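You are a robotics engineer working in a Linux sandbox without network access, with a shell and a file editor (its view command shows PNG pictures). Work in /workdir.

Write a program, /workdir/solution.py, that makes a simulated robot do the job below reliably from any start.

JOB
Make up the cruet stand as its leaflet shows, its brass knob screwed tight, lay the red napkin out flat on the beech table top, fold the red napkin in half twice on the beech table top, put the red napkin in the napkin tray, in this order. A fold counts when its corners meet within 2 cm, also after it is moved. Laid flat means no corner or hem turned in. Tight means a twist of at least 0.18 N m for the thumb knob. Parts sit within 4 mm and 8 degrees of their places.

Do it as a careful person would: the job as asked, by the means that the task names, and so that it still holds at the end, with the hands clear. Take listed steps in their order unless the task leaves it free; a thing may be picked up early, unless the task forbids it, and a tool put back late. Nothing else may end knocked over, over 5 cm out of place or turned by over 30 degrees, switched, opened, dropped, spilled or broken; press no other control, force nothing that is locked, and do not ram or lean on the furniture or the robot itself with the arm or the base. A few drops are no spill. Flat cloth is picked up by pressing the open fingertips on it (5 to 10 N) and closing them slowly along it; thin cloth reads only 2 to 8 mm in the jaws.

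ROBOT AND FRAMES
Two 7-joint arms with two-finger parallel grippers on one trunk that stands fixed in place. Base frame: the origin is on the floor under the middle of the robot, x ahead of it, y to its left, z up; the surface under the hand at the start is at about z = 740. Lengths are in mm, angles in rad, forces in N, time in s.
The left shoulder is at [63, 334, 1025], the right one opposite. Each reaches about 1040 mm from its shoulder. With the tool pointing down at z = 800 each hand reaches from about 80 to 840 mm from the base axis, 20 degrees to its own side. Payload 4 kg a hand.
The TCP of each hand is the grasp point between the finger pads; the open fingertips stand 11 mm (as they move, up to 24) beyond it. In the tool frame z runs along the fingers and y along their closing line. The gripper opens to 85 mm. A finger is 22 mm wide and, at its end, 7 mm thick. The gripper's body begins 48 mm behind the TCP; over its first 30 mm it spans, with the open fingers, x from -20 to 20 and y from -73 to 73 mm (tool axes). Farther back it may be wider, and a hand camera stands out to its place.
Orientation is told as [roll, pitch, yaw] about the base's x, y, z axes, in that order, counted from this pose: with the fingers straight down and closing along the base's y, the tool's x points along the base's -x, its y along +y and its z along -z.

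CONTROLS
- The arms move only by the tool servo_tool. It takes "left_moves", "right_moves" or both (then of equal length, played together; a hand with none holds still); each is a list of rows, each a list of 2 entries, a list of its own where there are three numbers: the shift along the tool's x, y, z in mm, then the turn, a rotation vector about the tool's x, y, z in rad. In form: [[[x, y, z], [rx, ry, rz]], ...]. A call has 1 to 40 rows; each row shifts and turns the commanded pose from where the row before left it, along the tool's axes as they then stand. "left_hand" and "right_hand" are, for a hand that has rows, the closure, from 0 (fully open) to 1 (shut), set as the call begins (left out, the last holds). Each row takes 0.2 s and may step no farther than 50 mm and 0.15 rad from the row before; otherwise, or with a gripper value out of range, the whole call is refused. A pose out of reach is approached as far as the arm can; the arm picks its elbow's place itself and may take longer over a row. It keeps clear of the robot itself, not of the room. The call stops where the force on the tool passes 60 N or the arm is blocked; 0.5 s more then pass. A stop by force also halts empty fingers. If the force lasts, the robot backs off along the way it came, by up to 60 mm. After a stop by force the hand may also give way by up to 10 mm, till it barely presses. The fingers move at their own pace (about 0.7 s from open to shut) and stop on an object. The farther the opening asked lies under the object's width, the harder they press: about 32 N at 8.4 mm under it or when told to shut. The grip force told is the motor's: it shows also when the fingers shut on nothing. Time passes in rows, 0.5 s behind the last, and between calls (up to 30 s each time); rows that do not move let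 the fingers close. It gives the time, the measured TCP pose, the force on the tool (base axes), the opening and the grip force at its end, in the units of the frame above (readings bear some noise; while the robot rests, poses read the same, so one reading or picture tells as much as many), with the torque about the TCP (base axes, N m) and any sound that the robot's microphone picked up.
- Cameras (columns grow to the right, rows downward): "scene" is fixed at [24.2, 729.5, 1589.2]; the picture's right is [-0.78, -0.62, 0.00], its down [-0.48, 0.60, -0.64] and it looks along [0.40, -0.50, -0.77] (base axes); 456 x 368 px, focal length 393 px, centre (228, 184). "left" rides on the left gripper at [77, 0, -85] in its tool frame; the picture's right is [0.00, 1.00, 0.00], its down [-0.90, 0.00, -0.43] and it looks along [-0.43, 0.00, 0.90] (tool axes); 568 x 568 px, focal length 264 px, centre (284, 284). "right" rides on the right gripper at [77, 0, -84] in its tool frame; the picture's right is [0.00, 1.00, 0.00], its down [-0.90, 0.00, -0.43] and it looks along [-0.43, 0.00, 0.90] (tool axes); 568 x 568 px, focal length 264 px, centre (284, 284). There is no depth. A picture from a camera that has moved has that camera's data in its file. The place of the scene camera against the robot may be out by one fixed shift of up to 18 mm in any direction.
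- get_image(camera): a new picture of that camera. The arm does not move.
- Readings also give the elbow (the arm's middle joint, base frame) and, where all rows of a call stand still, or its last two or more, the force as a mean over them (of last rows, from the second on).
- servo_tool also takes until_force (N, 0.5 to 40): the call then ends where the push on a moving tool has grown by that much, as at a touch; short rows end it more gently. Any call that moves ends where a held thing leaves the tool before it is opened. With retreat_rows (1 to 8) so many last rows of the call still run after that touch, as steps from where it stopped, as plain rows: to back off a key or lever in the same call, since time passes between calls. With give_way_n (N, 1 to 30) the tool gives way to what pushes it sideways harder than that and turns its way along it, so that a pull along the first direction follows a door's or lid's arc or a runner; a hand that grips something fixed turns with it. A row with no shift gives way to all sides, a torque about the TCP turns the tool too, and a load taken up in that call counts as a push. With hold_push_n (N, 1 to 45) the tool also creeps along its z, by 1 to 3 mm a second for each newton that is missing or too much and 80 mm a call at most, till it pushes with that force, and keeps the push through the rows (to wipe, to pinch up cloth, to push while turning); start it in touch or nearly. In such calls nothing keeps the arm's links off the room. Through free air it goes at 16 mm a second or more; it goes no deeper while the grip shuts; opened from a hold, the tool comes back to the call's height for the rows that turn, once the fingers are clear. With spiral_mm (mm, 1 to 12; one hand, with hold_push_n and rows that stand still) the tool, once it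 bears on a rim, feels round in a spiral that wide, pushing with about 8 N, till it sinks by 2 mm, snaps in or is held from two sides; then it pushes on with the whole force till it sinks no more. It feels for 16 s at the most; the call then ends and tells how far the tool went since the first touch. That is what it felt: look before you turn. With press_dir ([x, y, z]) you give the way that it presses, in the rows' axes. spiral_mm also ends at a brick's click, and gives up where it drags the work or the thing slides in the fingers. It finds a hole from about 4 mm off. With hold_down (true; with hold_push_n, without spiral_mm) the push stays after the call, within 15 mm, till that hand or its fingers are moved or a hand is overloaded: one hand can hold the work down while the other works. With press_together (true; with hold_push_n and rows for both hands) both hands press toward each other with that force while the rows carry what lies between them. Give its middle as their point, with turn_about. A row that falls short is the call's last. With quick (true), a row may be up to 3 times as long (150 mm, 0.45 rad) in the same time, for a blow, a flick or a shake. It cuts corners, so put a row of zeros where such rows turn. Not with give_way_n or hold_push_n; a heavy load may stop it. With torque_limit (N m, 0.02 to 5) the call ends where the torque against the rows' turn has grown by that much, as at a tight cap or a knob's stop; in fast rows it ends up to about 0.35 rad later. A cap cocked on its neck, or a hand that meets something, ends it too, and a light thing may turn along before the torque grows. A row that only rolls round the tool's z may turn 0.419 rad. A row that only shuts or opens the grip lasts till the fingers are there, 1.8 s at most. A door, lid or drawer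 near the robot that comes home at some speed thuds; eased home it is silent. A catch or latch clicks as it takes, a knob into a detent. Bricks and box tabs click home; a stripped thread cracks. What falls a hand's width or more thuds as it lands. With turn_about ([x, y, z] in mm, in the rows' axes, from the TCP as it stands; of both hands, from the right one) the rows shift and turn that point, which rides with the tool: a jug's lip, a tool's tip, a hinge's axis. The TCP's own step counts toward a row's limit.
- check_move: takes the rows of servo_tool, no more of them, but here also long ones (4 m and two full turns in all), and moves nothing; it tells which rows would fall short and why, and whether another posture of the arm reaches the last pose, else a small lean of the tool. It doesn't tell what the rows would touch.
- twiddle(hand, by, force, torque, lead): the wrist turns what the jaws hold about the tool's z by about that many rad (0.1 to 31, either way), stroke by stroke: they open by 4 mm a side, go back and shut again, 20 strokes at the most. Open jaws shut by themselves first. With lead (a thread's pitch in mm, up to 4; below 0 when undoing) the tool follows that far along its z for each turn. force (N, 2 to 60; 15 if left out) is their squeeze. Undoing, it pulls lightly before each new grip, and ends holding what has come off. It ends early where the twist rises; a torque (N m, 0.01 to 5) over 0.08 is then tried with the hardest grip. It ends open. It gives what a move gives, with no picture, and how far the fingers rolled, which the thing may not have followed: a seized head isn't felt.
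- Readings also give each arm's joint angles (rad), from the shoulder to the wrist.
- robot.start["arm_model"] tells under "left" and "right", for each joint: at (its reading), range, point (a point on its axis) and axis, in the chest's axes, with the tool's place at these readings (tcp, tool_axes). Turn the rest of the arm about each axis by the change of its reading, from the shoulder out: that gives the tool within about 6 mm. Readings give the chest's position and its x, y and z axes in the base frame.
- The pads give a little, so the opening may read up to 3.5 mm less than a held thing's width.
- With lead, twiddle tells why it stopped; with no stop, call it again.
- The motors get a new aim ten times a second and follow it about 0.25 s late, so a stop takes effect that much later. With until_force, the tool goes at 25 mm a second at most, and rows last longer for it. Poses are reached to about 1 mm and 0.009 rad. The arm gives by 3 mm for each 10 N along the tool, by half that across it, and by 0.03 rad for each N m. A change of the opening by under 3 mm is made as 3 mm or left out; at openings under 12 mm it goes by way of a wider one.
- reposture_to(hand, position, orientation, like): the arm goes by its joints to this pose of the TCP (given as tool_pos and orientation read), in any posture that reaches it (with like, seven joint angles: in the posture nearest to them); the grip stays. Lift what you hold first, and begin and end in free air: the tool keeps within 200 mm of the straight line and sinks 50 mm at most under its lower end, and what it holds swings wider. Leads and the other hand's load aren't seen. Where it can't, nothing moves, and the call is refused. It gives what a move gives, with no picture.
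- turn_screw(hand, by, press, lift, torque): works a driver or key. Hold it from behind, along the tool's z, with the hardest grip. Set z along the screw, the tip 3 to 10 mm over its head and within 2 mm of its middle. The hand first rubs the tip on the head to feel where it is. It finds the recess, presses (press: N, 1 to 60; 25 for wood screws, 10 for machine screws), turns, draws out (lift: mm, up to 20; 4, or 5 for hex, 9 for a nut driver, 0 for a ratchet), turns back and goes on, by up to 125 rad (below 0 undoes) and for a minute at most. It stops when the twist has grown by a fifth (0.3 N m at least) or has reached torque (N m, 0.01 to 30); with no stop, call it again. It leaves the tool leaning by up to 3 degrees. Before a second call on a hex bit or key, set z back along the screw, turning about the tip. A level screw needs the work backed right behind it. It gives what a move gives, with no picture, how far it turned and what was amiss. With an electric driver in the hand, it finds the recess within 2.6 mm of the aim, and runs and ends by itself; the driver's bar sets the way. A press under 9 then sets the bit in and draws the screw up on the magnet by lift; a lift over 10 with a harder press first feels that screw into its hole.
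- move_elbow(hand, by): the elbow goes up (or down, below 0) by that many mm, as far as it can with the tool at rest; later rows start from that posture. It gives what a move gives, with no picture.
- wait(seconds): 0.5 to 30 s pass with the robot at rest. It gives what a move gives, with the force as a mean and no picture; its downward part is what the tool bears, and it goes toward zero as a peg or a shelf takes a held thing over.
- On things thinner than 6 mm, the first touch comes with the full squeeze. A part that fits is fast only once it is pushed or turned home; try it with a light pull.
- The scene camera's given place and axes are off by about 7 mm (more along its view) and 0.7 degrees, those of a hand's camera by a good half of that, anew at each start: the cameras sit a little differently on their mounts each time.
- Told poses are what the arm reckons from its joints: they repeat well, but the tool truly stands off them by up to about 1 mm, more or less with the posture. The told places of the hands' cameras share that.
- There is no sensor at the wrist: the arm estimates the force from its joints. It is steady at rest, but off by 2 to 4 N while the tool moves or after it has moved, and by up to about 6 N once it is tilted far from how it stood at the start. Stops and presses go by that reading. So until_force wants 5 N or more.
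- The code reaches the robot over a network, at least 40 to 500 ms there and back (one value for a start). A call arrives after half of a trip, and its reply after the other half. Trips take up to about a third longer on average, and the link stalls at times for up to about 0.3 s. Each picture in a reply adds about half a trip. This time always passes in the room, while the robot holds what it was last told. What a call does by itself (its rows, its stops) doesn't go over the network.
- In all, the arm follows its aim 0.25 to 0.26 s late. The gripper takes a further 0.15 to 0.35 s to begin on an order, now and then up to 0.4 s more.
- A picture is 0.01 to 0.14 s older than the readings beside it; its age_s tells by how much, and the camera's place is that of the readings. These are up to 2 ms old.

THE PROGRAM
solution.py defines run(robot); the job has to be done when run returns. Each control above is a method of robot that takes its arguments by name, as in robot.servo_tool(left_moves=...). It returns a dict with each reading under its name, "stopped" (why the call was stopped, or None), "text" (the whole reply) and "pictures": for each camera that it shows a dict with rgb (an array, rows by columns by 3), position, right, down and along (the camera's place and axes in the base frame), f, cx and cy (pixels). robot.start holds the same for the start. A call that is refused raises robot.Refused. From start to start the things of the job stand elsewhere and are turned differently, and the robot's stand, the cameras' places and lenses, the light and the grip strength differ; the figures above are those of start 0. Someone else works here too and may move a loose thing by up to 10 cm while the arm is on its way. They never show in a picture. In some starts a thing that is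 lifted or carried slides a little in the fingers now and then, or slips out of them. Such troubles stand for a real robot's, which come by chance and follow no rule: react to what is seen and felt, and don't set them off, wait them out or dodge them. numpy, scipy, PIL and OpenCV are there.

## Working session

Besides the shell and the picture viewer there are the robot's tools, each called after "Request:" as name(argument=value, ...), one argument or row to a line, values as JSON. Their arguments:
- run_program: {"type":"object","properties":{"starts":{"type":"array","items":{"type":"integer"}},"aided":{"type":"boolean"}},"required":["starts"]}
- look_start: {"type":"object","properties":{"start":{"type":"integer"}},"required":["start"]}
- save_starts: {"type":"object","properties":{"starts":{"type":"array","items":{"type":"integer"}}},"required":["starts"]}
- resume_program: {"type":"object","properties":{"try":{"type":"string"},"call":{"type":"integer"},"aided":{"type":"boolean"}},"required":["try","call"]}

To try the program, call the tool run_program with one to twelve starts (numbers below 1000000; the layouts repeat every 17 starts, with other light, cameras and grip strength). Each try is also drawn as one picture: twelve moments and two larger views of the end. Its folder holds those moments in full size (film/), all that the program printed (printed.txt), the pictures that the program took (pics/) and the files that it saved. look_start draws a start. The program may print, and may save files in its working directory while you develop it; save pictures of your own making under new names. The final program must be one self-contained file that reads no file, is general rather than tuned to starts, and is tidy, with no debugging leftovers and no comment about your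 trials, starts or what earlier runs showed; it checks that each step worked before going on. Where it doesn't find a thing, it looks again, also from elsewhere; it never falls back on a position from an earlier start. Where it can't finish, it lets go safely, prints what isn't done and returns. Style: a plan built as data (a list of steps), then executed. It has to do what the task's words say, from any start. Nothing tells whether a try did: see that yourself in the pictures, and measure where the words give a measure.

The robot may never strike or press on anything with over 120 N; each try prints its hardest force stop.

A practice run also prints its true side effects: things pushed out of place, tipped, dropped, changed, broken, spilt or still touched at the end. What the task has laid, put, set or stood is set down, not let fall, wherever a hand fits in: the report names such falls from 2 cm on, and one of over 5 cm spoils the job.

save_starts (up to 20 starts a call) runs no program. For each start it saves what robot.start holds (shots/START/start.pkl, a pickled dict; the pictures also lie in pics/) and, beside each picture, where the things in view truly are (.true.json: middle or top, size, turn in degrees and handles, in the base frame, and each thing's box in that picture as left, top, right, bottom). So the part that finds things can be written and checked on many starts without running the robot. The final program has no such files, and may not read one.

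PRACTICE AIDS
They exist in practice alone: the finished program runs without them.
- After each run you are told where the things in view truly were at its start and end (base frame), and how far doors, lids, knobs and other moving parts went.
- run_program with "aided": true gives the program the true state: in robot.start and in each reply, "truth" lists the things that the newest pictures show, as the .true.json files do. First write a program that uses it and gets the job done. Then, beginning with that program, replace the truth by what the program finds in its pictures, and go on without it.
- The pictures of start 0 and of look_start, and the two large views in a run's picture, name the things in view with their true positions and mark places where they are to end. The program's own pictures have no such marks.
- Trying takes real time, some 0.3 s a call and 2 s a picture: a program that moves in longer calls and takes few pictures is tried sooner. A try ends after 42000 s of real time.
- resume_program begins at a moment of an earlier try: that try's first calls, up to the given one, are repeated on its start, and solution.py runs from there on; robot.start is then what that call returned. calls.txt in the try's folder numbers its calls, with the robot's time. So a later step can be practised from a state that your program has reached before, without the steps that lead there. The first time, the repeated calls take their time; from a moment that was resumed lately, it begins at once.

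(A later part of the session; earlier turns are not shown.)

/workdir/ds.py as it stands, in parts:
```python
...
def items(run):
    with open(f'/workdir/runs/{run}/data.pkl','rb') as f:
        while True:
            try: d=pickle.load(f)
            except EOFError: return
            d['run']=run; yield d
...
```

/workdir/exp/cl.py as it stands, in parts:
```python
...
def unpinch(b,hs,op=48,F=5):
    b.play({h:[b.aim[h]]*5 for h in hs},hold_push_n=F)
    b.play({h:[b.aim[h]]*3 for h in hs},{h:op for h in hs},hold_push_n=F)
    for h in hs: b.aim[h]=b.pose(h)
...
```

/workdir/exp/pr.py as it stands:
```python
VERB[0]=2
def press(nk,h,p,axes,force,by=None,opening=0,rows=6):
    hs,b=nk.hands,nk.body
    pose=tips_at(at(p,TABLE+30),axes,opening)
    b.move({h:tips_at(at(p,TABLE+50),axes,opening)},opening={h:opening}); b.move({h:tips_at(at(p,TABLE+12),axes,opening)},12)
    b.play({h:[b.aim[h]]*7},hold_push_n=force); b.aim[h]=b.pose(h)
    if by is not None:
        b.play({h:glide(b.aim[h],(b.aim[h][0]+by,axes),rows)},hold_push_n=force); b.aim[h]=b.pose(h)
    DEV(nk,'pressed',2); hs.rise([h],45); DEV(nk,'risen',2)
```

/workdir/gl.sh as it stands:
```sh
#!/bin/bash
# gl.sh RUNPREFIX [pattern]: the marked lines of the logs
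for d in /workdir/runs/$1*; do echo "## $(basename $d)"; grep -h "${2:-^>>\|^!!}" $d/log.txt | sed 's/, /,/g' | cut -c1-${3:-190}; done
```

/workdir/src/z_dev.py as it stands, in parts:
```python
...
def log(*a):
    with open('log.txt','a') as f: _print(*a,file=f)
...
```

View /workdir/v/a.png

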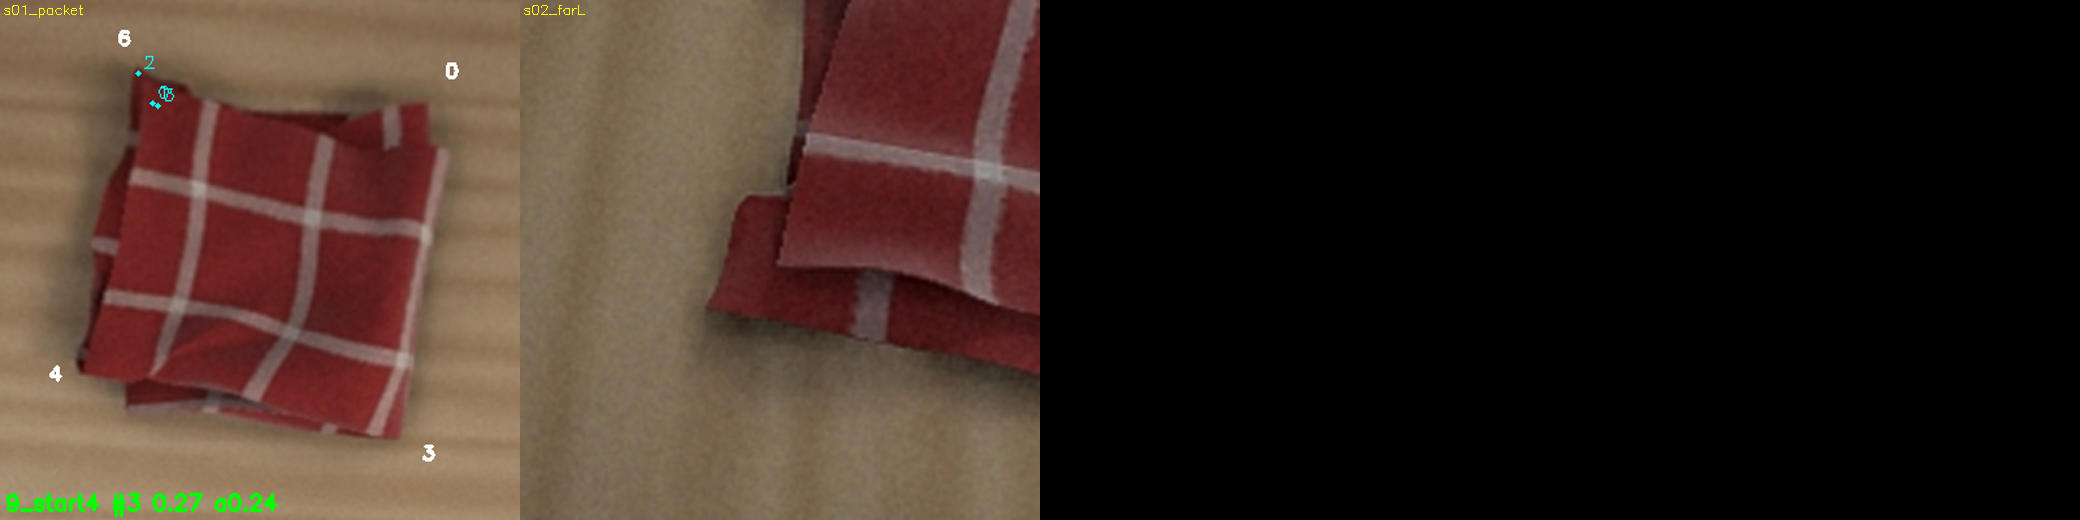

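```bash
cd /workdir
cat f2.py; for r in 131 132 133 134; do ./gl.sh $r 'VARIANT\|scooped\|pulled\|down\|opened\|packet\|strip\|pull ' 170; done
```

```text
import re,sys,glob,pickle,numpy as np
def recs(d):
    out={}
    with open(d+'/data.pkl','rb') as f:
        while True:
            try: r=pickle.load(f)
            except EOFError: break
            n=[t for t in (r['truth'] or []) if t['name']=='red napkin' and 'own_corners' in t]
            if n: out[r['n']]=np.array(n[0]['own_corners'])
    return out
I=lambda v:','.join(str(int(round(x))) for x in v)
if __name__=='__main__':
  for d in sorted(glob.glob(f'runs/{sys.argv[1]}*')):
    L=open(d+'/log.txt').read().split('\n'); R=None; order=None
    for l in L:
        m=re.match(r'>> +(\w+) +(?:call |#)(\d+)',l)
        if not m: continue
        tag,n=m[1],int(m[2])
        if tag=='strip':
            R=R or recs(d); k=re.findall(r' (\d)(\d) \[',l)
            order=[int(k[0][0]),int(k[0][1]),int(k[1][1]),int(k[1][0])] if len(k)==2 else None
            if order: print('##',d[5:])
        if tag=='look': order=None
        if order and tag in('strip','scooped','pulled','down','opened','packet','stowed'):
            C=R[max(i for i in R if i<=n)][order]; t=re.findall(r'\(\[(.*?)\], ([\d.]+)\)',l)
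            tip=np.array(eval(t[0][0])) if t else None
            print(f'{tag:8s} A',I(C[0]),' B-A',I(C[1]-C[0]),' C-A',I(C[2]-C[0]),' D-A',I(C[3]-C[0]),' C-D',I(C[2]-C[3]),*([' D-tip',I(C[3]-tip),'w',t[0][1],t[1][1]] if t else []))
## 131_start4
>>   pulled   #31 [[562,226,746],[529,-87,743],[369,-47,858],[392,184,857]] tips [([385,186,873],2.0),([385,-36,875],1.7)]
>> strip call 57 t 975.2 open 0.51 area 0.463 03 [565,220,741] [-1,-4,1] 12 [526,-98,744] [-1,7,1]
>>   pull 90.0 173.1230494109417
>>   scooped  #75 03 [566,219,741] [-1,-4,1] 12 [524,-55,743] [-3,0,20] tips [([503,-50,743],10.7),([413,-49,746],2.3)]
>>   pulled   #78 [[542,132,741],[420,-135,784],[518,-88,895],[541,128,742]] tips [([500,-82,875],10.7),([410,-81,876],2.3)]
>>   down     #87 [[543,132,741],[439,-5,775],[532,107,778],[542,129,742]] tips [([514,103,758],10.4),([424,109,758],2.3)]
>>   opened   #92 [[543,132,741],[437,-11,769],[545,116,760],[542,130,742]] tips [([514,102,770],50.5),([424,107,771],50.5)]
>> packet call 104 t 1031.0 open 0.27 area 0.25 [[543,132,741],[425,2,764],[545,121,752],[542,130,742]]
>>   scooped  #133 [[537,140,741],[431,45,795],[539,132,750],[536,137,742]] tips [([400,421,1069],85.3),([462,42,744],5.2)]
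## 132_start4
>> VARIANT {'bite': 49}
>>   pull 90.0 179.1615059328754
>>   scooped  #21 03 [564,218,741] [-2,-4,1] 12 [525,-47,743] [2,0,16] tips [([504,-46,744],2.3),([413,-45,748],2.9)]
>>   pulled   #24 03 [552,122,741] [-2,-5,1] 12 [522,-82,873] [2,0,16] tips [([500,-81,873],2.3),([410,-81,875],2.9)]
>>   down     #33 order 0312 [548,131,742] [[0,-4,1],[-3,-36,14],[-1,-28,27]] SPREAD 38 36 tips [([524,95,756],2.3),([435,94,758],2.9)]
>>   opened   #38 order 0321 [549,131,741] [[-1,-4,1],[4,-29,22],[1,-34,24]] SPREAD 41 34 tips [([524,93,768],50.5),([436,93,770],49.9)]
>> packet call 49 t 1033.9 open 0.28 area 0.251 order 0312 [549,130,741] [[0,-3,1],[7,-5,12],[7,4,15]] SPREAD 17 9
## 133_start4
>> VARIANT {'bite': 46,'force': 12,'drop': 2.5}
>>   pull 90.0 180.59494276076498
>>   scooped  #21 03 [567,219,741] [-2,-4,1] 12 [524,-49,740] [10,5,26] tips [([504,-48,743],2.9),([411,-50,746],2.0)]
>>   pulled   #24 03 [564,120,741] [-2,-4,1] 12 [521,-81,873] [9,6,25] tips [([500,-81,875],2.9),([408,-79,876],2.0)]
>>   down     #33 order 0312 [564,122,741] [[-1,-4,1],[-9,-33,16],[2,-18,35]] SPREAD 39 34 tips [([535,92,758],2.9),([443,98,758],2.0)]
>>   opened   #38 order 0321 [564,122,741] [[-1,-3,1],[6,-8,33],[-9,-30,36]] SPREAD 47 31 tips [([536,90,770],49.6),([443,96,770],49.9)]
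>> packet call 48 t 1032.0 open 0.27 area 0.239 order 0321 [564,122,741] [[-1,-3,1],[15,7,7],[0,0,20]] SPREAD 21 18
## 134_start4
>> VARIANT {'bite': 41,'force': 10,'drop': 2.5}
>>   pull 90.0 179.22844123194594
>>   scooped  #20 03 [565,220,741] [-1,-4,1] 12 [525,-53,741] [5,5,30] tips [([503,-53,743],2.3),([412,-54,747],2.0)]
>>   pulled   #23 03 [558,125,741] [-1,-4,1] 12 [522,-82,873] [3,7,30] tips [([500,-82,875],2.3),([409,-81,876],2.0)]
>>   down     #32 order 0312 [557,131,741] [[-2,-3,1],[-5,-34,16],[1,-16,39]] SPREAD 42 34 tips [([531,98,759],2.3),([440,100,758],2.0)]
>>   opened   #37 order 0321 [557,131,741] [[-2,-3,1],[8,-9,23],[-4,-30,27]] SPREAD 40 30 tips [([531,96,771],50.5),([440,97,771],49.9)]
>> packet call 47 t 1032.2 open 0.27 area 0.236 order 0231 [557,131,741] [[13,-2,0],[-1,-2,1],[0,0,13]] SPREAD 18 14
```

```bash
cd /workdir; for x in "131_start4 62 75" "132_start4 12 21" "136_start52 554 564" "136_start52 1147 1159"; do set -- $x; echo "## $1"; awk -v a=$2 -v b=$3 '/^#[0-9]/{n=substr($1,2)+0; if(n>=a&&n<=b)print}' runs/$1/log.txt | sed 's/, /,/g; s/q\[[^]]*\] //g; s/servo //' | cut -c1-170; done
```

```text
## 131_start4
#62 985.9 L3 [507.4,-73.3,769.6] [-0.03,-0.07,3.13] F[0,2,1] w49.3 g0.0 R3 [409.2,-73.7,772.5] [0.02,-0.12,-0.02] F[-1,0,1] w49.3 g0.2  [2s] 
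#63 986.6 L1 [505.0,-74.0,772.3] [-0.03,-0.06,3.13] F[2,1,1] w49.3 g0.0  [2s] 
#64 988.5 L7 [503.6,-73.8,762.5] [-0.03,-0.06,3.13] F[0,2,7] w49.6 g1.1 R7 [410.5,-72.2,763.1] [0.02,-0.12,-0.02] F[-2,0,8] w49.6 g1.1  [6s] 
#65 990.2 L3 [505.2,-70.2,763.9] [-0.03,-0.07,3.14] F[0,0,9] w40.0 g0.8 R3 [410.3,-71.2,764.4] [0.03,-0.12,-0.02] F[-1,-4,9] w40.0 g3.3  [5s] 
#66 991.3 L3 [505.4,-65.3,764.9] [-0.04,-0.07,3.12] F[1,0,7] w30.4 g0.5 R3 [409.6,-63.7,765.5] [0.04,-0.12,-0.02] F[-1,-3,7] w31.3 g2.1  [4s] 
#67 992.5 L3 [506.1,-60.3,765.5] [-0.05,-0.07,3.13] F[0,0,7] w20.9 g0.3 R3 [409.4,-61.3,766.2] [0.05,-0.12,-0.03] F[2,-3,6] w22.0 g2.0  [4s] 
#68 993.2 L1 [505.3,-58.7,766.4] [-0.0,-0.07,3.13] F[1,0,5] w20.3 g0.0 R1 [408.2,-56.8,767.2] [0.01,-0.12,-0.01] F[1,-1,-2] w21.2 g0.1  [3s] 
#69 994.2 L1 [505.1,-58.4,767.2] [0.0,-0.08,3.13] F[1,1,1] w20.9 g0.1 R1 [409.6,-58.4,769.6] [0.0,-0.12,-0.02] F[-2,-2,0] w21.2 g0.0 stopped in row 1 (right hand): the he
#70 996.2 L3 [505.1,-53.8,767.3] [0.0,-0.07,3.13] F[1,1,1] w13.3 g4.4 R3 [409.8,-54.1,770.1] [0.0,-0.12,-0.02] F[-1,0,-1] w13.3 g0.0  [5s] 
#71 997.9 L3 [505.0,-49.6,767.4] [0.0,-0.07,3.13] F[1,1,1] w10.7 g23.6 R3 [410.1,-49.3,770.5] [0.0,-0.12,-0.02] F[1,-2,1] w4.1 g9.1  [5s] 
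#72 999.1 R1 [410.0,-49.4,769.8] [0.0,-0.12,-0.02] F[-1,-2,-1] w6.1 g0.8  [4s] 
#73 1000.2 R1 [410.1,-49.2,770.1] [0.0,-0.12,-0.02] F[-1,-2,0] w2.3 g24.2  [4s] 
#74   pic left [[566.0,219.0,741.0],[524.0,-55.0,743.0],[521.0,-55.0,763.0],[565.0,215.0,742.0]] 0.46
#75   pic right [[566.0,219.0,741.0],[524.0,-55.0,743.0],[521.0,-55.0,763.0],[565.0,215.0,742.0]] 0.46
## 132_start4
#12 991.5 L3 [505.5,-63.2,764.2] [-0.03,-0.07,3.12] F[1,0,9] w36.8 g0.9 R3 [409.7,-64.2,764.9] [0.03,-0.13,-0.03] F[0,-6,9] w38.0 g2.8  [4s] 
#13 993.1 L3 [505.7,-58.6,765.2] [-0.04,-0.07,3.14] F[1,0,7] w29.3 g0.1 R3 [408.7,-58.0,765.5] [0.04,-0.12,-0.01] F[0,-4,8] w29.3 g3.2  [8s] 
#14 994.3 L3 [505.2,-55.9,765.3] [-0.05,-0.07,3.13] F[-2,2,10] w19.7 g0.3 R3 [408.4,-55.0,766.3] [0.05,-0.12,-0.03] F[-1,-7,8] w20.3 g3.2  [6s] 
#15 995.0 L1 [504.6,-53.5,766.2] [-0.0,-0.07,3.12] F[1,0,5] w19.1 g0.1 R1 [408.1,-50.8,766.6] [0.01,-0.12,-0.02] F[-2,1,1] w19.7 g0.4  [4s] 
#16 995.9 L1 [505.3,-54.7,767.2] [0.0,-0.08,3.13] F[1,0,0] w19.1 g0.0 R1 [409.2,-54.1,770.7] [0.0,-0.12,-0.01] F[0,-1,-1] w19.1 g0.2  [4s] 
#17 997.3 L4 [505.5,-50.4,767.5] [0.0,-0.08,3.13] F[1,0,1] w10.7 g0.0 R4 [410.1,-49.2,770.6] [0.0,-0.12,-0.01] F[0,-2,-2] w8.7 g0.6  [6s] 
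#18 999.3 L4 [505.5,-45.7,767.6] [0.0,-0.08,3.13] F[0,1,1] w2.9 g3.7 R4 [410.1,-45.0,771.8] [0.0,-0.12,-0.01] F[2,0,1] w2.9 g25.0  [10s] 
#19 1001.0 L1 [505.4,-45.8,767.6] [0.0,-0.08,3.13] F[0,1,1] w4.9 g0.0  [9s] 
#20 1002.1 L1 [505.4,-45.8,767.7] [0.0,-0.08,3.13] F[0,1,1] w2.3 g19.4  [6s] 
#21   pic scene [[564.0,218.0,741.0],[525.0,-47.0,743.0],[527.0,-47.0,759.0],[562.0,214.0,742.0]] 0.44
## 136_start52
#554 1388.0 L3 [527.9,-51.0,762.8] [-0.03,-0.06,-3.09] F[-1,-4,10] w43.7 g2.9 R3 [435.2,-54.2,763.7] [0.03,-0.12,0.05] F[-2,-6,11] w43.7 g4.1  [4s] 
#555 1390.0 L3 [528.1,-42.9,764.5] [-0.05,-0.07,-3.09] F[-1,-4,10] w31.2 g3.6 R3 [433.2,-42.2,765.7] [0.07,-0.13,0.04] F[1,-1,8] w32.4 g0.4  [6s] 
#556 1391.6 L3 [527.9,-37.2,765.2] [-0.08,-0.07,-3.08] F[-1,-4,10] w22.3 g2.4 R3 [432.9,-45.1,766.3] [0.08,-0.12,0.04] F[0,-4,8] w22.1 g1.3  [5s] 
#557 1392.7 L1 [527.7,-31.0,765.4] [-0.01,-0.07,-3.09] F[0,-1,4] w21.6 g0.0 R1 [432.3,-36.7,766.9] [0.0,-0.12,0.05] F[-2,-1,-1] w20.9 g0.1  [3s] 
#558 1393.8 L1 [526.3,-35.3,766.2] [-0.0,-0.08,-3.09] F[0,0,1] w21.1 g0.0 R1 [432.3,-40.0,770.6] [0.0,-0.12,0.05] F[-1,0,-1] w20.9 g0.0  [3s] 
#559 1396.1 L4 [526.5,-30.8,766.7] [-0.0,-0.08,-3.09] F[0,-1,2] w13.9 g2.3 R4 [432.3,-35.8,770.8] [0.0,-0.12,0.05] F[-1,-1,0] w10.8 g0.2  [8s] 
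#560 1398.4 L4 [525.5,-25.8,766.3] [-0.0,-0.08,-3.09] F[1,0,1] w12.0 g21.1 R4 [432.3,-31.5,770.8] [0.0,-0.12,0.05] F[-1,-1,3] w3.1 g3.0  [8s] 
#561 1400.0 R1 [432.2,-31.5,770.8] [0.0,-0.12,0.05] F[-2,-1,1] w4.3 g0.7  [6s] 
#562 1401.5 R1 [432.3,-31.6,771.0] [0.0,-0.12,0.05] F[-2,-1,1] w2.4 g20.5  [5s] 
#563   pic left [[532.0,240.0,750.0],[532.0,241.0,750.0],[538.0,-29.0,742.0],[542.0,-30.0,741.0]] 0.44
#564   pic right [[532.0,240.0,750.0],[532.0,241.0,750.0],[538.0,-29.0,742.0],[542.0,-30.0,741.0]] 0.44
## 136_start52
#1147 2573.9 L3 [536.0,-59.7,765.2] [-0.08,-0.07,3.14] F[0,-4,10] w23.3 g2.4 R3 [431.1,-61.9,766.3] [0.08,-0.12,-0.02] F[1,-5,9] w22.3 g2.5  [4s] 
#1148 2575.0 L1 [536.1,-53.0,765.3] [-0.02,-0.07,3.13] F[-1,1,5] w22.1 g0.0 R1 [429.7,-56.5,767.3] [0.01,-0.12,-0.01] F[0,1,1] w21.1 g0.2  [3s] 
#1149 2576.2 L1 [535.9,-54.6,766.7] [-0.0,-0.08,3.13] F[-1,1,1] w22.1 g0.1 R1 [432.9,-59.9,770.7] [0.0,-0.12,-0.01] F[-1,1,1] w21.1 g0.0  [4s] 
#1150 2577.9 L4 [536.3,-50.7,767.2] [0.0,-0.08,3.13] F[0,1,1] w12.0 g0.2 R4 [432.3,-55.6,770.7] [-0.0,-0.12,-0.01] F[0,-1,1] w12.7 g3.3  [5s] 
#1151 2580.1 L4 [535.9,-46.6,766.9] [0.0,-0.08,3.13] F[-1,1,1] w4.8 g5.0 R4 [432.2,-50.8,770.6] [-0.0,-0.12,-0.01] F[-1,-1,1] w9.1 g20.9  [7s] 
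#1152 2582.2 L1 [535.9,-46.5,766.8] [0.0,-0.08,3.13] F[0,1,1] w5.3 g2.6  [7s] 
#1153 2588.1 L1 [535.9,-46.5,766.8] [0.0,-0.08,3.13] F[0,1,1] w5.3 g3.0  [22s] 
#1154 2589.2 L1 [535.9,-46.5,766.8] [0.0,-0.08,3.13] F[-1,1,1] w5.3 g2.9  [4s] 
#1155 2595.2 L1 [535.9,-46.5,766.8] [0.0,-0.08,3.13] F[0,1,1] w5.3 g2.3  [21s] 
#1156 2596.3 L1 [535.9,-46.5,766.8] [0.0,-0.08,3.13] F[0,1,1] w5.3 g2.9  [5s] 
#1157 2602.2 L1 [535.9,-46.5,766.8] [0.0,-0.08,3.13] F[0,1,1] w5.3 g2.6  [22s] 
#1158   pic left [[540.0,229.0,746.0],[543.0,222.0,741.0],[554.0,-48.0,742.0],[555.0,-48.0,746.0]] 0.44
#1159   pic right [[540.0,229.0,746.0],[543.0,222.0,741.0],[554.0,-48.0,742.0],[554.0,-48.0,746.0]] 0.44
```

```bash
cd /workdir; sh() { echo "## $1"; awk -v a=$2 -v b=$3 '/^#[0-9]/{n=substr($1,2)+0; p=(n>=a&&n<=b)} p{print}' runs/$1/log.txt | sed 's/, /,/g; s/servo //' | grep -v 'same' | cut -c1-${4:-230}; }; sh 136_start57 311 317; sh 136_start50 1243 1258 260; sh 136_start63 1098 1103; cat src/d_place.py
```

```text
## 136_start57
#311 737.6 R1 [799.6,-214.2,787.0] [0.0,-0.24,-0.57] q[0.6,0.8,1.2,2.1] F[1,0,0] w35.8 g0.2  [2s] 
#312 739.8 R7 [801.7,-215.6,782.0] [0.0,-0.24,-0.57] q[0.6,0.8,1.2,2.1] F[-1,-1,7] w35.8 g0.5  [8s] 
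#313 741.9 R7 [800.6,-214.8,783.3] [0.0,-0.24,-0.58] q[0.6,0.8,1.2,2.1] F[1,-1,6] w3.2 g13.9  [10s] 
#314 743.7 R1 [800.5,-214.8,783.6] [0.0,-0.24,-0.58] q[0.6,0.8,1.2,2.1] F[0,-1,0] w4.8 g0.9  [8s] 
#315 745.0 R1 [800.4,-214.7,783.5] [0.0,-0.24,-0.58] q[0.6,0.8,1.2,2.1] F[0,-1,0] w2.6 g42.1  [5s] 
#316 746.4 R3 [798.1,-214.3,831.5] [-0.0,-0.24,-0.58] q[0.6,0.8,1.3,2.1] F[1,-1,0] w2.6 g42.0  [4s] 
#317 750.0 R11 [728.5,-150.9,838.0] [-0.02,-0.04,0.59] q[0.7,1.6,1.7,3.1] F[1,-1,1] w2.6 g41.7  [12s] {'right hand out of reach,approached as far as the arm can': 'row 10 (row 10: joint 7 at its end (1 is at the shoulder); short b
!! FAILED flat 317 the right hand cannot reach [ 715. -137.  839.]
## 136_start50
#1243 2451.1 L2 [719.3,94.4,835.5] [0.0,0.0,3.09] q[0.5,-0.2,1.4,-0.2] F[1,0,-2] w48.1 g0.0 R2 [709.9,-122.1,834.9] [-0.0,-0.0,3.09] q[0.7,-0.1,1.3,-0.3] F[0,-2,0] w48.5 g0.0  [1s] 
#1244   pic right [[437.0,149.0,744.0],[480.0,-134.0,741.0],[711.0,-144.0,741.0],[723.0,118.0,760.0]] 0.83
#1245 2453.6 L3 [720.5,94.5,772.0] [0.0,0.0,3.09] q[0.6,-0.2,1.3,-0.2] F[-2,-2,-1] w48.1 g0.0 R3 [709.6,-122.1,770.5] [-0.0,-0.0,3.09] q[0.8,-0.1,1.2,-0.3] F[1,-1,0] w48.5 g0.0  [2s] 
#1246 2454.5 L1 [719.7,94.9,770.1] [-0.0,-0.0,3.09] q[0.6,-0.2,1.3,-0.2] F[-1,0,-2] w48.1 g0.1  [2s] 
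#1247 2456.6 L7 [720.1,94.7,764.3] [-0.01,0.0,3.09] q[0.6,-0.2,1.3,-0.2] F[-1,-1,6] w48.5 g1.7 R7 [710.5,-121.8,763.0] [0.0,0.0,3.09] q[0.8,-0.1,1.2,-0.3] F[0,-2,6] w48.5 g1.0  [5s] 
#1248 2459.6 L7 [719.7,95.3,766.8] [0.01,0.01,3.1] q[0.6,-0.2,1.3,-0.2] F[1,-2,8] w1.5 g14.1 R7 [710.3,-120.8,765.8] [-0.0,0.01,3.1] q[0.8,-0.1,1.2,-0.3] F[1,-1,8] w3.0 g14.2  [10s] 
#1249 2462.4 L1 [719.7,94.6,768.4] [0.01,0.01,3.1] q[0.6,-0.2,1.3,-0.2] F[0,-3,-1] w5.2 g0.1 R1 [709.9,-120.9,766.6] [-0.0,0.01,3.1] q[0.8,-0.1,1.2,-0.3] F[0,-2,1] w4.1 g0.3  [9s] 
#1250 2463.8 L1 [719.7,94.4,768.1] [0.01,0.01,3.1] q[0.6,-0.2,1.3,-0.2] F[0,-3,0] w1.1 g43.7 R1 [709.8,-120.4,766.4] [-0.0,0.01,3.1] q[0.8,-0.1,1.2,-0.3] F[1,-1,1] w2.2 g43.7  [4s] 
#1251   pic scene [[440.0,148.0,744.0],[479.0,-134.0,741.0],[719.0,-121.0,740.0],[714.0,94.0,742.0]] 0.77
>>   pinched  #1251 [[440,148,744],[479,-134,741],[719,-121,740],[714,94,742]] tips [([720,94,744],1.1),([710,-120,742],2.2)]
#1252 2465.9 L5 [718.7,95.1,867.7] [0.0,-0.01,3.1] q[0.4,-0.2,1.6,-0.2] F[-1,-3,-2] w0.7 g43.6 R5 [707.9,-122.0,867.6] [0.0,-0.0,3.1] q[0.6,-0.1,1.4,-0.3] F[0,1,-1] w2.2 g43.6  [6s] 
!! FAILED flat 1252 the napkin is not in the left hand
#1253 2467.3 L3 [718.7,95.3,867.6] [0.0,-0.01,3.09] q[0.4,-0.2,1.6,-0.2] F[-1,-2,-2] w0.7 g43.5 R3 [707.8,-121.9,867.5] [0.0,-0.0,3.1] q[0.6,-0.1,1.4,-0.3] F[0,1,0] w2.2 g43.9  [5s] 
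#1254 2468.3 L2 [716.3,101.5,909.3] [0.03,0.03,3.08] q[0.5,-0.2,1.5,-0.2] F[0,-19,-5] w1.1 g43.6 R2 [705.2,-128.2,912.6] [-0.02,-0.01,3.12] q[0.6,-0.1,1.5,-0.3] F[2,15,0] w2.2 g43.7  [4s] 
#1255 2469.8 L4 [705.5,103.4,940.6] [0.24,0.01,3.06] q[0.6,-0.4,1.5,-0.1] F[-1,-9,-2] w0.7 g43.9 R4 [693.5,-130.2,942.7] [-0.24,-0.04,3.13] q[0.7,-0.3,1.5,-0.2] F[2,6,0] w2.2 g43.1 stopped in row 4 (left hand): the arm was blocked; the commanded pose is no [4s
!! LETGO stopped in row 4 (left hand): the arm was blocked; the commanded pose is now the measured one
>> == flat: False call 1255 real 74 min
== STEP flat 1255
#1256 2470.7 L1 [703.3,108.0,942.4] [0.26,0.01,3.04] q[0.6,-0.4,1.5,-0.0] F[-2,-26,-2] w1.1 g43.7 R1 [690.1,-134.8,945.3] [-0.26,-0.04,-3.13] q[0.7,-0.3,1.5,-0.1] F[2,23,-1] w2.2 g43.8  [3s] {'stops so far': '1'}
#1257 2472.1 L4 [698.7,113.7,964.6] [0.44,0.02,3.02] q[0.7,-0.6,1.5,0.1] F[-1,-10,-3] w0.7 g43.9 R4 [686.1,-129.7,971.8] [-0.48,-0.05,-3.12] q[0.8,-0.5,1.5,-0.0] F[0,8,-1] w2.2 g43.6 stopped in row 4 (right hand): the arm was blocked; the commanded pose is n [
!! FAILED flat 1257 stopped in row 4 (right hand): the arm was blocked; the commanded pose is now the measured one
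#1258 2473.4 L3 [698.5,113.1,965.0] [0.44,0.02,3.02] q[0.7,-0.6,1.5,0.1] F[1,-11,-2] w0.7 g43.7 R3 [686.5,-130.8,971.5] [-0.48,-0.05,-3.12] q[0.8,-0.5,1.5,-0.0] F[1,7,-1] w2.2 g44.1  [3s] {'stops so far': '2'}
## 136_start63
#1098 2369.0 R1 [600.0,-180.3,1060.1] [-0.0,-0.21,0.0] q[1.2,-0.1,1.3,2.9] F[-2,1,1] w85.1 g0.0  [1s] 
#1099   pic right [[645.0,202.0,742.0],[654.0,-113.0,746.0],[359.0,-103.0,743.0],[398.0,183.0,744.0]] 0.86
>> look call 1099 t 2369.0 open 0.86 area 0.836 [[645,202,742],[654,-113,746],[359,-103,743],[398,183,744]]
#1100 2373.0 R12 [671.3,-102.7,904.2] [0.0,-0.0,-1.6] q[0.8,-0.5,1.4,1.4] F[-2,-1,0] w48.1 g0.2  [2s] 
#1101 2379.9 L30 [351.7,-28.8,923.9] [-0.0,0.0,-2.11] q[1.6,-0.1,1.0,-1.8] F[0,1,-1] w48.1 g0.0  [4s] {'left hand out of reach,approached as far as the arm can': 'row 27 (row 27: the arm would meet the other arm; short by 14.0 mm 
#1102 2387.7 repos L0 [375.9,195.3,1100.5] [0.0,0.0,-1.6] q[1.6,-0.5,1.6,-1.3] F[0,1,1] w48.1 g0.1  [5s] 
#1103 2389.9 L8 [350.9,-27.7,949.0] [-0.0,0.0,-1.6] q[1.6,-0.9,1.5,-1.6] F[-1,0,2] w48.1 g0.1  [1s] {'left hand out of reach,approached as far as the arm can': 'row 7 (row 7: the arm would meet the other arm; short by 36.0 mm and 
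!! FAILED flat 1103 the left hand cannot reach [345. -92. 904.]


# ---------------------------------------------------------------- the workplace

CLEAR = ROD_TOP + 24
PARKED = {"left": np.array([400.0, 420.0, 1080.0]), "right": np.array([400.0, -420.0, 1080.0])}
EASY = {"left": down(0.6), "right": down(-0.6)}


class Workplace:
    """The robot at the table: looking, and crossing the table above all that stands on it."""

    def __init__(self, robot):
        self.body = Body(robot)
        self.eyes = {hand: Eye() for hand in HANDS}
        self.table = None

    def look(self, hand):
        picture = self.body.call("get_image", camera=hand)["pictures"][hand]
        return View(picture, self.eyes[hand], self.body.pose(hand), self.body.width(hand))

    def travel(self, hand, position, axes, level=CLEAR + 14, opening=None, then=()):
        """Cross to above a position; an empty hand that gets stuck on the way is untangled at its home."""
        try:
            self.cross(hand, position, axes, level, opening, then)
        except OutOfReach:
            if opening is None:
                raise
            here = self.body.aim[hand][0]
            self.body.untangle(hand, at((here + PARKED[hand]) / 2, 1100), down(bearing(axes[:, 1]) - np.pi / 2))
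            self.cross(hand, position, axes, level, opening, then)

    def cross(self, hand, position, axes, level, opening, then):
        """Rise to a level and cross to above a position; the hand turns only well back from the leaflet."""
        body = self.body
        here, start_axes = body.aim[hand]
        start, end = at(here, max(here[2], level)), at(position, max(position[2], level))

        def kept_back(point):
            limit = self.table.leaflet_foot - 40 + 0.37 * (point[2] - 900) if self.table else np.inf
            return np.r_[min(point[0], limit), point[1:]] if point[2] < 1040 else point

        for point, wanted, crossing in ((start, start_axes, False), (kept_back(start), start_axes, False),
                                        (kept_back(end), axes, True), (end, axes, False)):
            if crossing or np.linalg.norm(point - body.aim[hand][0]) > 1:
                body.go(hand, point, body.leaning(hand, point, wanted, 0.985), unwind=crossing,
                        opening=opening if crossing else None, then=[(position, axes), *then])

    def view_from(self, hand, position, axes):
        self.travel(hand, position, axes, opening=FULL_OPENING)
        return self.look(hand)

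    def lower(self, hand, position, axes, force=10):
        """Go down to a pose, feeling for things in the way."""
        for _ in range(3):
            before = self.body.pose(hand)[0]
            if not self.body.go(hand, position, axes, step=20, until_force=force):
                return
            if np.linalg.norm(self.body.pose(hand)[0] - before) < 6:
                break
        raise Failed(f"something is in the way of the {hand} hand")

    def withdraw(self, hand):
        """Raise an empty hand clear of the table, whatever posture it was left in."""
        position, axes = self.body.aim[hand]
        self.travel(hand, position, axes, CLEAR + 60, opening=self.body.width(hand))
        self.travel(hand, position, EASY[hand], CLEAR + 60, opening=FULL_OPENING)

    def park(self, hand):
        self.travel(hand, PARKED[hand], EASY[hand], opening=FULL_OPENING)
```

```bash
cd /workdir; python3 - <<'EOF'
import re,glob,collections
H=collections.Counter()
for f in glob.glob('runs/136*/log.txt')+glob.glob('runs/124*/log.txt'):
    for m in re.finditer(r' w(-?[\d.]+) g([\d.]+)',open(f).read()):
        w,g=float(m[1]),float(m[2])
        if w<3 and g>15: H[w]+=1
print(sorted(H.items()))
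EOF
cat /tmp/sub.py; grep -n "missed" -B3 runs/136_start65/log.txt | grep -o ' w[0-9.]* g[0-9.]*\|missed.*' | tr '\n' ' '
```

```text
[(0.0, 161), (0.3, 5), (0.4, 8), (0.6, 2), (0.7, 15), (0.8, 73), (0.9, 19), (1.1, 3), (1.2, 58), (1.3, 1), (1.5, 523), (1.6, 601), (1.7, 279), (1.8, 37), (1.9, 2472), (2.0, 2181), (2.1, 2193), (2.2, 115), (2.3, 259), (2.4, 327), (2.5, 149), (2.6, 220), (2.7, 51), (2.8, 49), (2.9, 276)]
def sub(path, old, new, n=1):
    path='/workdir/'+path
    s=open(path).read(); assert s.count(old)>=1,(path,old); open(path,'w').write(s.replace(old,new,n))
 w3.2 g3.9  w0.0 g3.0  w3.8 g0.0  w6.1 g0.0  w1.9 g34.6  w0.0 g21.9 missed right  w48.6 g0.0  w48.6 g1.0  w0.0 g24.6 missed right  w48.3 g0.1  w48.6 g1.7  w48.3 g0.9  w0.0 g23.8  w0.0 g18.0 missed left right  w0.6 g2.2  w7.0 g24.3  w4.5 g0.0  w0.0 g28.4 missed left  w2.9 g9.4  w0.0 g2.2  w4.5 g0.5  w3.8 g0.0  w1.9 g35.1  w0.0 g28.0 missed right  w2.9 g3.9  w2.9 g4.3  w5.8 g0.0  w5.8 g0.1  w1.6 g21.9  w0.0 g24.3 missed right  w3.2 g4.6  w0.0 g3.1  w4.5 g1.4  w6.1 g0.0  w1.6 g34.5  w0.0 g21.0 missed right  w2.6 g7.3  w0.0 g27.2  w4.8 g0.5  w1.9 g34.8 missed right  w2.9 g3.5  w0.0 g21.0  w2.6 g22.2  w2.6 g35.1 missed right  w48.3 g0.1  w48.6 g1.3  w48.3 g0.8  w6.1 g20.4  w0.0 g28.2 missed right 
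```

```bash
cd /workdir; for r in 124 136; do echo $r pinches $(cat runs/$r*/log.txt | grep -c '>>   same') missed $(cat runs/$r*/log.txt | grep -c 'missed') L $(cat runs/$r*/log.txt | grep -c 'missed left') R $(cat runs/$r*/log.txt | grep -c 'missed.*right'); done; for s in 38 44 50 52 54 56 57 58 59 63 64 65; do echo -n "$s: $(grep -c '>>   same' runs/136_start$s/log.txt)/$(grep -c missed runs/136_start$s/log.txt)  "; done; echo; grep -h -B5 'missed' runs/136_start65/log.txt | sed 's/, /,/g; s/q\[[^]]*\] //g; s/servo //' | cut -c1-170 | head -40
```

```text
124 pinches 94 missed 11 L 4 R 8
136 pinches 354 missed 61 L 25 R 37
38: 31/2  44: 29/5  50: 32/5  52: 31/2  54: 27/8  56: 29/3  57: 29/4  58: 28/3  59: 29/6  63: 27/5  64: 33/8  65: 29/10  
#563 1237.8 R1 [420.6,179.7,769.1] [0.0,-0.0,1.57] F[0,-2,1] w48.0 g0.0  [1s] 
#564 1240.0 L7 [652.2,179.2,762.1] [0.0,0.0,1.57] F[-2,-2,7] w48.6 g2.1 R7 [420.5,179.8,762.4] [-0.0,-0.0,1.57] F[0,-4,6] w48.3 g0.4  [4s] 
#565 1242.7 L7 [651.0,179.3,765.1] [0.0,0.01,1.58] F[-5,-3,6] w3.2 g3.9 R7 [422.8,179.4,765.9] [-0.0,0.0,1.57] F[1,-2,6] w0.0 g3.0  [6s] 
#566 1249.0 L1 [651.3,179.8,765.4] [0.0,0.01,1.58] F[-1,-3,-1] w3.8 g0.0 R1 [422.8,179.8,766.3] [-0.0,0.0,1.57] F[-2,-1,3] w6.1 g0.0  [17s] 
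#567 1250.3 L1 [651.3,179.7,765.1] [0.0,0.01,1.58] F[-1,-3,1] w1.9 g34.6 R1 [423.8,179.2,766.0] [-0.01,0.0,1.57] F[-1,-2,2] w0.0 g21.9  [4s] 
>>   missed right
#568 1251.2 R1 [420.8,178.1,773.8] [0.0,0.0,1.57] F[-1,-2,0] w0.0 g22.2  [2s] 
#569 1252.7 R1 [425.1,173.4,776.3] [-0.0,0.0,1.57] F[-1,-2,1] w48.6 g0.0  [3s] 
#570 1253.6 R1 [425.1,173.7,769.4] [-0.0,0.0,1.57] F[0,-2,2] w48.6 g0.0  [2s] 
#571 1255.8 R7 [425.7,174.7,762.1] [-0.01,0.0,1.57] F[1,-4,6] w48.6 g1.0  [6s] 
#572 1257.9 R7 [425.5,174.1,765.1] [0.0,0.0,1.57] F[1,-1,8] w0.0 g24.6  [5s] 
>>   missed right
--
#612 1331.2 L3 [674.2,128.0,771.5] [0.01,-0.0,3.07] F[-2,-1,1] w48.3 g0.2 R3 [656.1,-112.8,768.4] [0.0,-0.0,3.07] F[0,-1,0] w48.3 g0.1  [2s] 
#613 1332.3 L1 [674.1,129.4,769.6] [0.0,0.0,3.07] F[-1,-3,1] w48.3 g0.1  [1s] 
#614 1333.3 R1 [655.9,-112.6,769.3] [0.0,-0.0,3.07] F[0,-1,0] w48.3 g0.1  [1s] 
#615 1335.4 L7 [674.4,127.7,762.0] [0.0,0.0,3.07] F[-2,-3,7] w48.6 g1.7 R7 [656.9,-112.6,762.3] [0.0,-0.0,3.07] F[-3,-4,6] w48.3 g0.9  [3s] 
#616 1337.5 L7 [674.9,127.9,765.0] [0.0,0.0,3.06] F[3,-8,23] w0.0 g23.8 R7 [657.4,-112.4,765.2] [-0.01,0.0,3.06] F[-1,-1,6] w0.0 g18.0  [5s] 
>>   missed left right
--
#784 1641.6 R1 [412.8,-114.9,769.4] [0.0,-0.0,2.46] F[-1,-1,-2] w48.0 g0.1  [2s] 
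#785 1643.7 L7 [556.4,61.8,762.2] [-0.0,0.0,2.46] F[-1,-3,7] w48.3 g1.5 R7 [413.5,-114.3,763.0] [0.0,-0.0,2.46] F[-1,-3,6] w48.3 g0.9  [6s] 
#786 1646.4 L7 [557.5,60.5,765.6] [0.0,0.0,2.46] F[-3,-6,6] w0.6 g2.2 R7 [416.5,-110.8,766.2] [-0.02,-0.0,2.47] F[4,2,8] w7.0 g24.3  [8s] 
#787 1648.2 L1 [557.4,60.4,766.0] [0.0,0.0,2.46] F[-3,-3,1] w4.5 g0.0  [5s] 
#788 1649.3 L1 [557.3,60.6,766.0] [0.0,0.0,2.46] F[-5,-4,0] w0.0 g28.4  [4s] 
>>   missed left
--
#947 1935.6 R1 [414.4,161.9,769.7] [-0.0,0.0,1.64] F[-1,-2,1] w48.0 g0.0  [2s] 
#948 1937.8 L7 [634.8,177.9,762.1] [-0.0,0.0,1.64] F[-3,-2,7] w48.6 g1.6 R7 [413.4,161.9,762.5] [-0.0,0.0,1.65] F[2,-3,8] w48.0 g0.8  [4s] 
#949 1940.8 L7 [632.3,177.4,765.1] [0.0,0.0,1.64] F[-5,-1,8] w2.9 g9.4 R7 [416.6,162.3,765.6] [-0.01,-0.0,1.64] F[2,-2,8] w0.0 g2.2  [8s] 
#950 1943.7 L1 [632.1,177.7,765.8] [0.0,0.0,1.64] F[-2,-2,-1] w4.5 g0.5 R1 [416.3,162.3,766.3] [-0.01,-0.0,1.64] F[0,-2,0] w3.8 g0.0  [10s] 
#951 1945.1 L1 [632.2,177.7,766.0] [0.0,0.0,1.64] F[-2,-2,-1] w1.9 g35.1 R1 [416.3,162.3,766.3] [-0.01,-0.0,1.64] F[0,-2,0] w0.0 g28.0  [4s] 
>>   missed right
--
#1027 2086.5 L1 [640.4,65.6,769.5] [-0.0,0.01,2.17] F[-1,-2,0] w48.0 g0.1  [2s] 
#1028 2088.6 L7 [642.0,64.3,762.0] [-0.0,0.01,2.17] F[-2,-3,7] w48.3 g1.3 R7 [397.6,-100.1,762.2] [0.0,0.0,2.17] F[0,-2,7] w48.6 g1.1  [4s] 
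#1029 2090.7 L7 [641.3,64.7,764.9] [0.0,0.0,2.16] F[-3,-1,7] w2.9 g3.9 R7 [399.1,-100.2,765.0] [-0.0,-0.0,2.17] F[1,0,5] w2.9 g4.3  [7s] 
#1030 2092.7 L1 [641.9,65.3,765.3] [0.0,0.0,2.16] F[-3,-3,-1] w5.8 g0.0 R1 [399.0,-100.8,765.7] [-0.0,-0.0,2.17] F[1,-1,-1] w5.8 g0.1  [7s] 
#1031 2094.2 L1 [641.1,64.9,765.3] [0.0,0.0,2.16] F[-2,-2,1] w1.6 g21.9 R1 [399.8,-100.1,765.9] [-0.0,-0.0,2.17] F[1,-1,-1] w0.0 g24.3  [5s] 
>>   missed right
```

```bash
cd /workdir; grep -n "def clearance" -A16 src/*.py | cut -d- -f3- ; grep -n "def obstacles" -A14 src/e_cruet.py; grep -n "def clear_stand_away" -A30 src/e_cruet.py; cat src/f_boxes.py | sed -n 1,40p
```

```text
src/b_vision.py:58:def clearance(position, axes, opening, cloud):
    """The least distance between the gripper in this pose and a cloud of points."""
    boxes, local = hand_boxes(opening), (cloud - position) @ axes
    gaps = np.maximum(np.maximum(boxes[:, :1] - local, local - boxes[:, 1:]), 0)
    return float(np.linalg.norm(gaps, axis=2).min())


def droop(axes, opening):
    """How far the gripper's lowest corner hangs under the TCP."""
    return float(-(hand_boxes(opening) * axes[2]).min(1).sum(1).min())


class Eye:
    """What has been learnt about a hand camera: how it sits on its mount and how it renders beech."""

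    def __init__(self):
        self.mount = np.zeros(6)
125:    def obstacles(self, without):
126-        parts = [part for part in (*self.loose.values(), *self.fitted_parts()) if part.shape is not without]
127-        return np.vstack([self.stand.cloud(), self.board, self.place.table.leaflet_cloud()]
128-                         + [part.cloud() for part in parts])
129-
130-    def rate(self, poses, opening, cloud):
131-        """How good these poses are for the hand, by room around it, reach and wrist; below 0 is no good."""
132-        arm, worth, wrist = self.body.arms[self.hand], [], []
133-        for index, (position, axes) in enumerate(poses):
134-            near = cloud[np.linalg.norm(cloud - position, axis=1) < 330]
135-            room = clearance(position, axes, opening, near) if len(near) else np.inf
136-            if room < 1.5 or arm.stretch(position, axes) > 0.99:
137-                return -1.0
138-            joints, miss = self.body.foresee(self.hand, poses[:index + 1])
139-            worth.append(20 + min(room, 12) - min(miss, 30) - 30 * max(abs(joints[5]) - 1.85, 0))
482:    def clear_stand_away(self):
483-        """Move the finished stand to the left, so that the middle of the table is free."""
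484-        arm = self.body.arms[self.hand]
485-        spots = [spot for spot in self.stand_spots() if arm.stretch(at(spot, 930), TOOL_DOWN) < 0.97]
486-        if spots:
487-            best = max(spots, key=lambda spot: spot[1] - 0.1 * apart(spot, self.stand.middle))
488-            if best[1] > self.stand.middle[1] + 25:
489-                self.move_stand(best)
490-
491-    def check(self):
492-        """Make sure that all parts still sit in their places."""
493-        views = self.look_at_stand()
494-        for shape in BOTTLES:
495-            if not self.is_home(views, shape):
496-                self.fitted = [other for other in self.fitted if other is not shape]
497-                self.fit(shape)
498-
499-    def let_go(self):
500-        """Set down what the hand still holds and draw it clear; what is known of the parts no longer counts."""
501-        body, hand = self.body, self.hand
502-        body.play({hand: [body.aim[hand]] * 3})
503-        if self.held is not None and body.width(hand) > 8:
504-            try:
505-                self.put_aside()
506-            except Failed:
507-                self.touch_down(TABLE + 20, TABLE + 30)
508-        self.held, self.loose = None, {}
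509-        body.jaws(hand, max(body.width(hand) + 14, 44))
510-        self.place.withdraw(hand)


# ---------------------------------------------------------------- the napkin tray and the linen basket

class Box:
    """An open box on the table: the middle of its floor, its heading, and its half sizes along and across that."""

    def __init__(self, kind, middle, angle):
        self.kind, self.middle, self.angle = kind, at(middle, kind.floor), angle
        self.axes = turn(UP * angle)

    def local(self, points):
        return ((points - self.middle) @ self.axes)[..., :2]

    def point(self, local, z):
        return at(self.middle + self.axes[:, :2] @ local, z)

    def outside_by(self, points):
        return (np.abs(self.local(points)) - self.kind.half).max(-1)

    def cloud(self):
        """Points along the rim."""
        corners = np.array([self.point(self.kind.half * s, self.kind.rim) for s in ((1, 1), (-1, 1), (-1, -1), (1, -1))])
        return np.vstack([np.linspace(corners[index - 1], corners[index], 50) for index in range(4)])

    def edges(self, view, like):
        """The silhouette in a view: the foot of each wall that faces the camera, the rim of the others."""
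        points, tangents = [], []
        for index, sign in itertools.product((0, 1), (1, -1)):
            facing = sign * like.local(view.camera()[0])[index] > self.kind.half[index]
            reach = self.kind.half[1 - index] - 25
            middle = at(self.middle + sign * self.kind.half[index] * self.axes[:, index], TABLE if facing else self.kind.rim)
            points.append(middle + np.outer(np.linspace(-reach, reach, 14), self.axes[:, 1 - index]))
            tangents.append(np.tile(self.axes[:, 1 - index], (14, 1)))
        return view.contour(np.vstack(points), np.vstack(tangents), coloured=True)


BoxKind = collections.namedtuple("BoxKind", "name half rim floor tints")
TRAY = BoxKind("napkin tray", np.array([118.0, 118.0]), 768.0, 745.0, ("tray",))
BASKET = BoxKind("linen basket", np.array([85.0, 120.0]), 776.0, 755.0, ("white", "grey", "red"))
```

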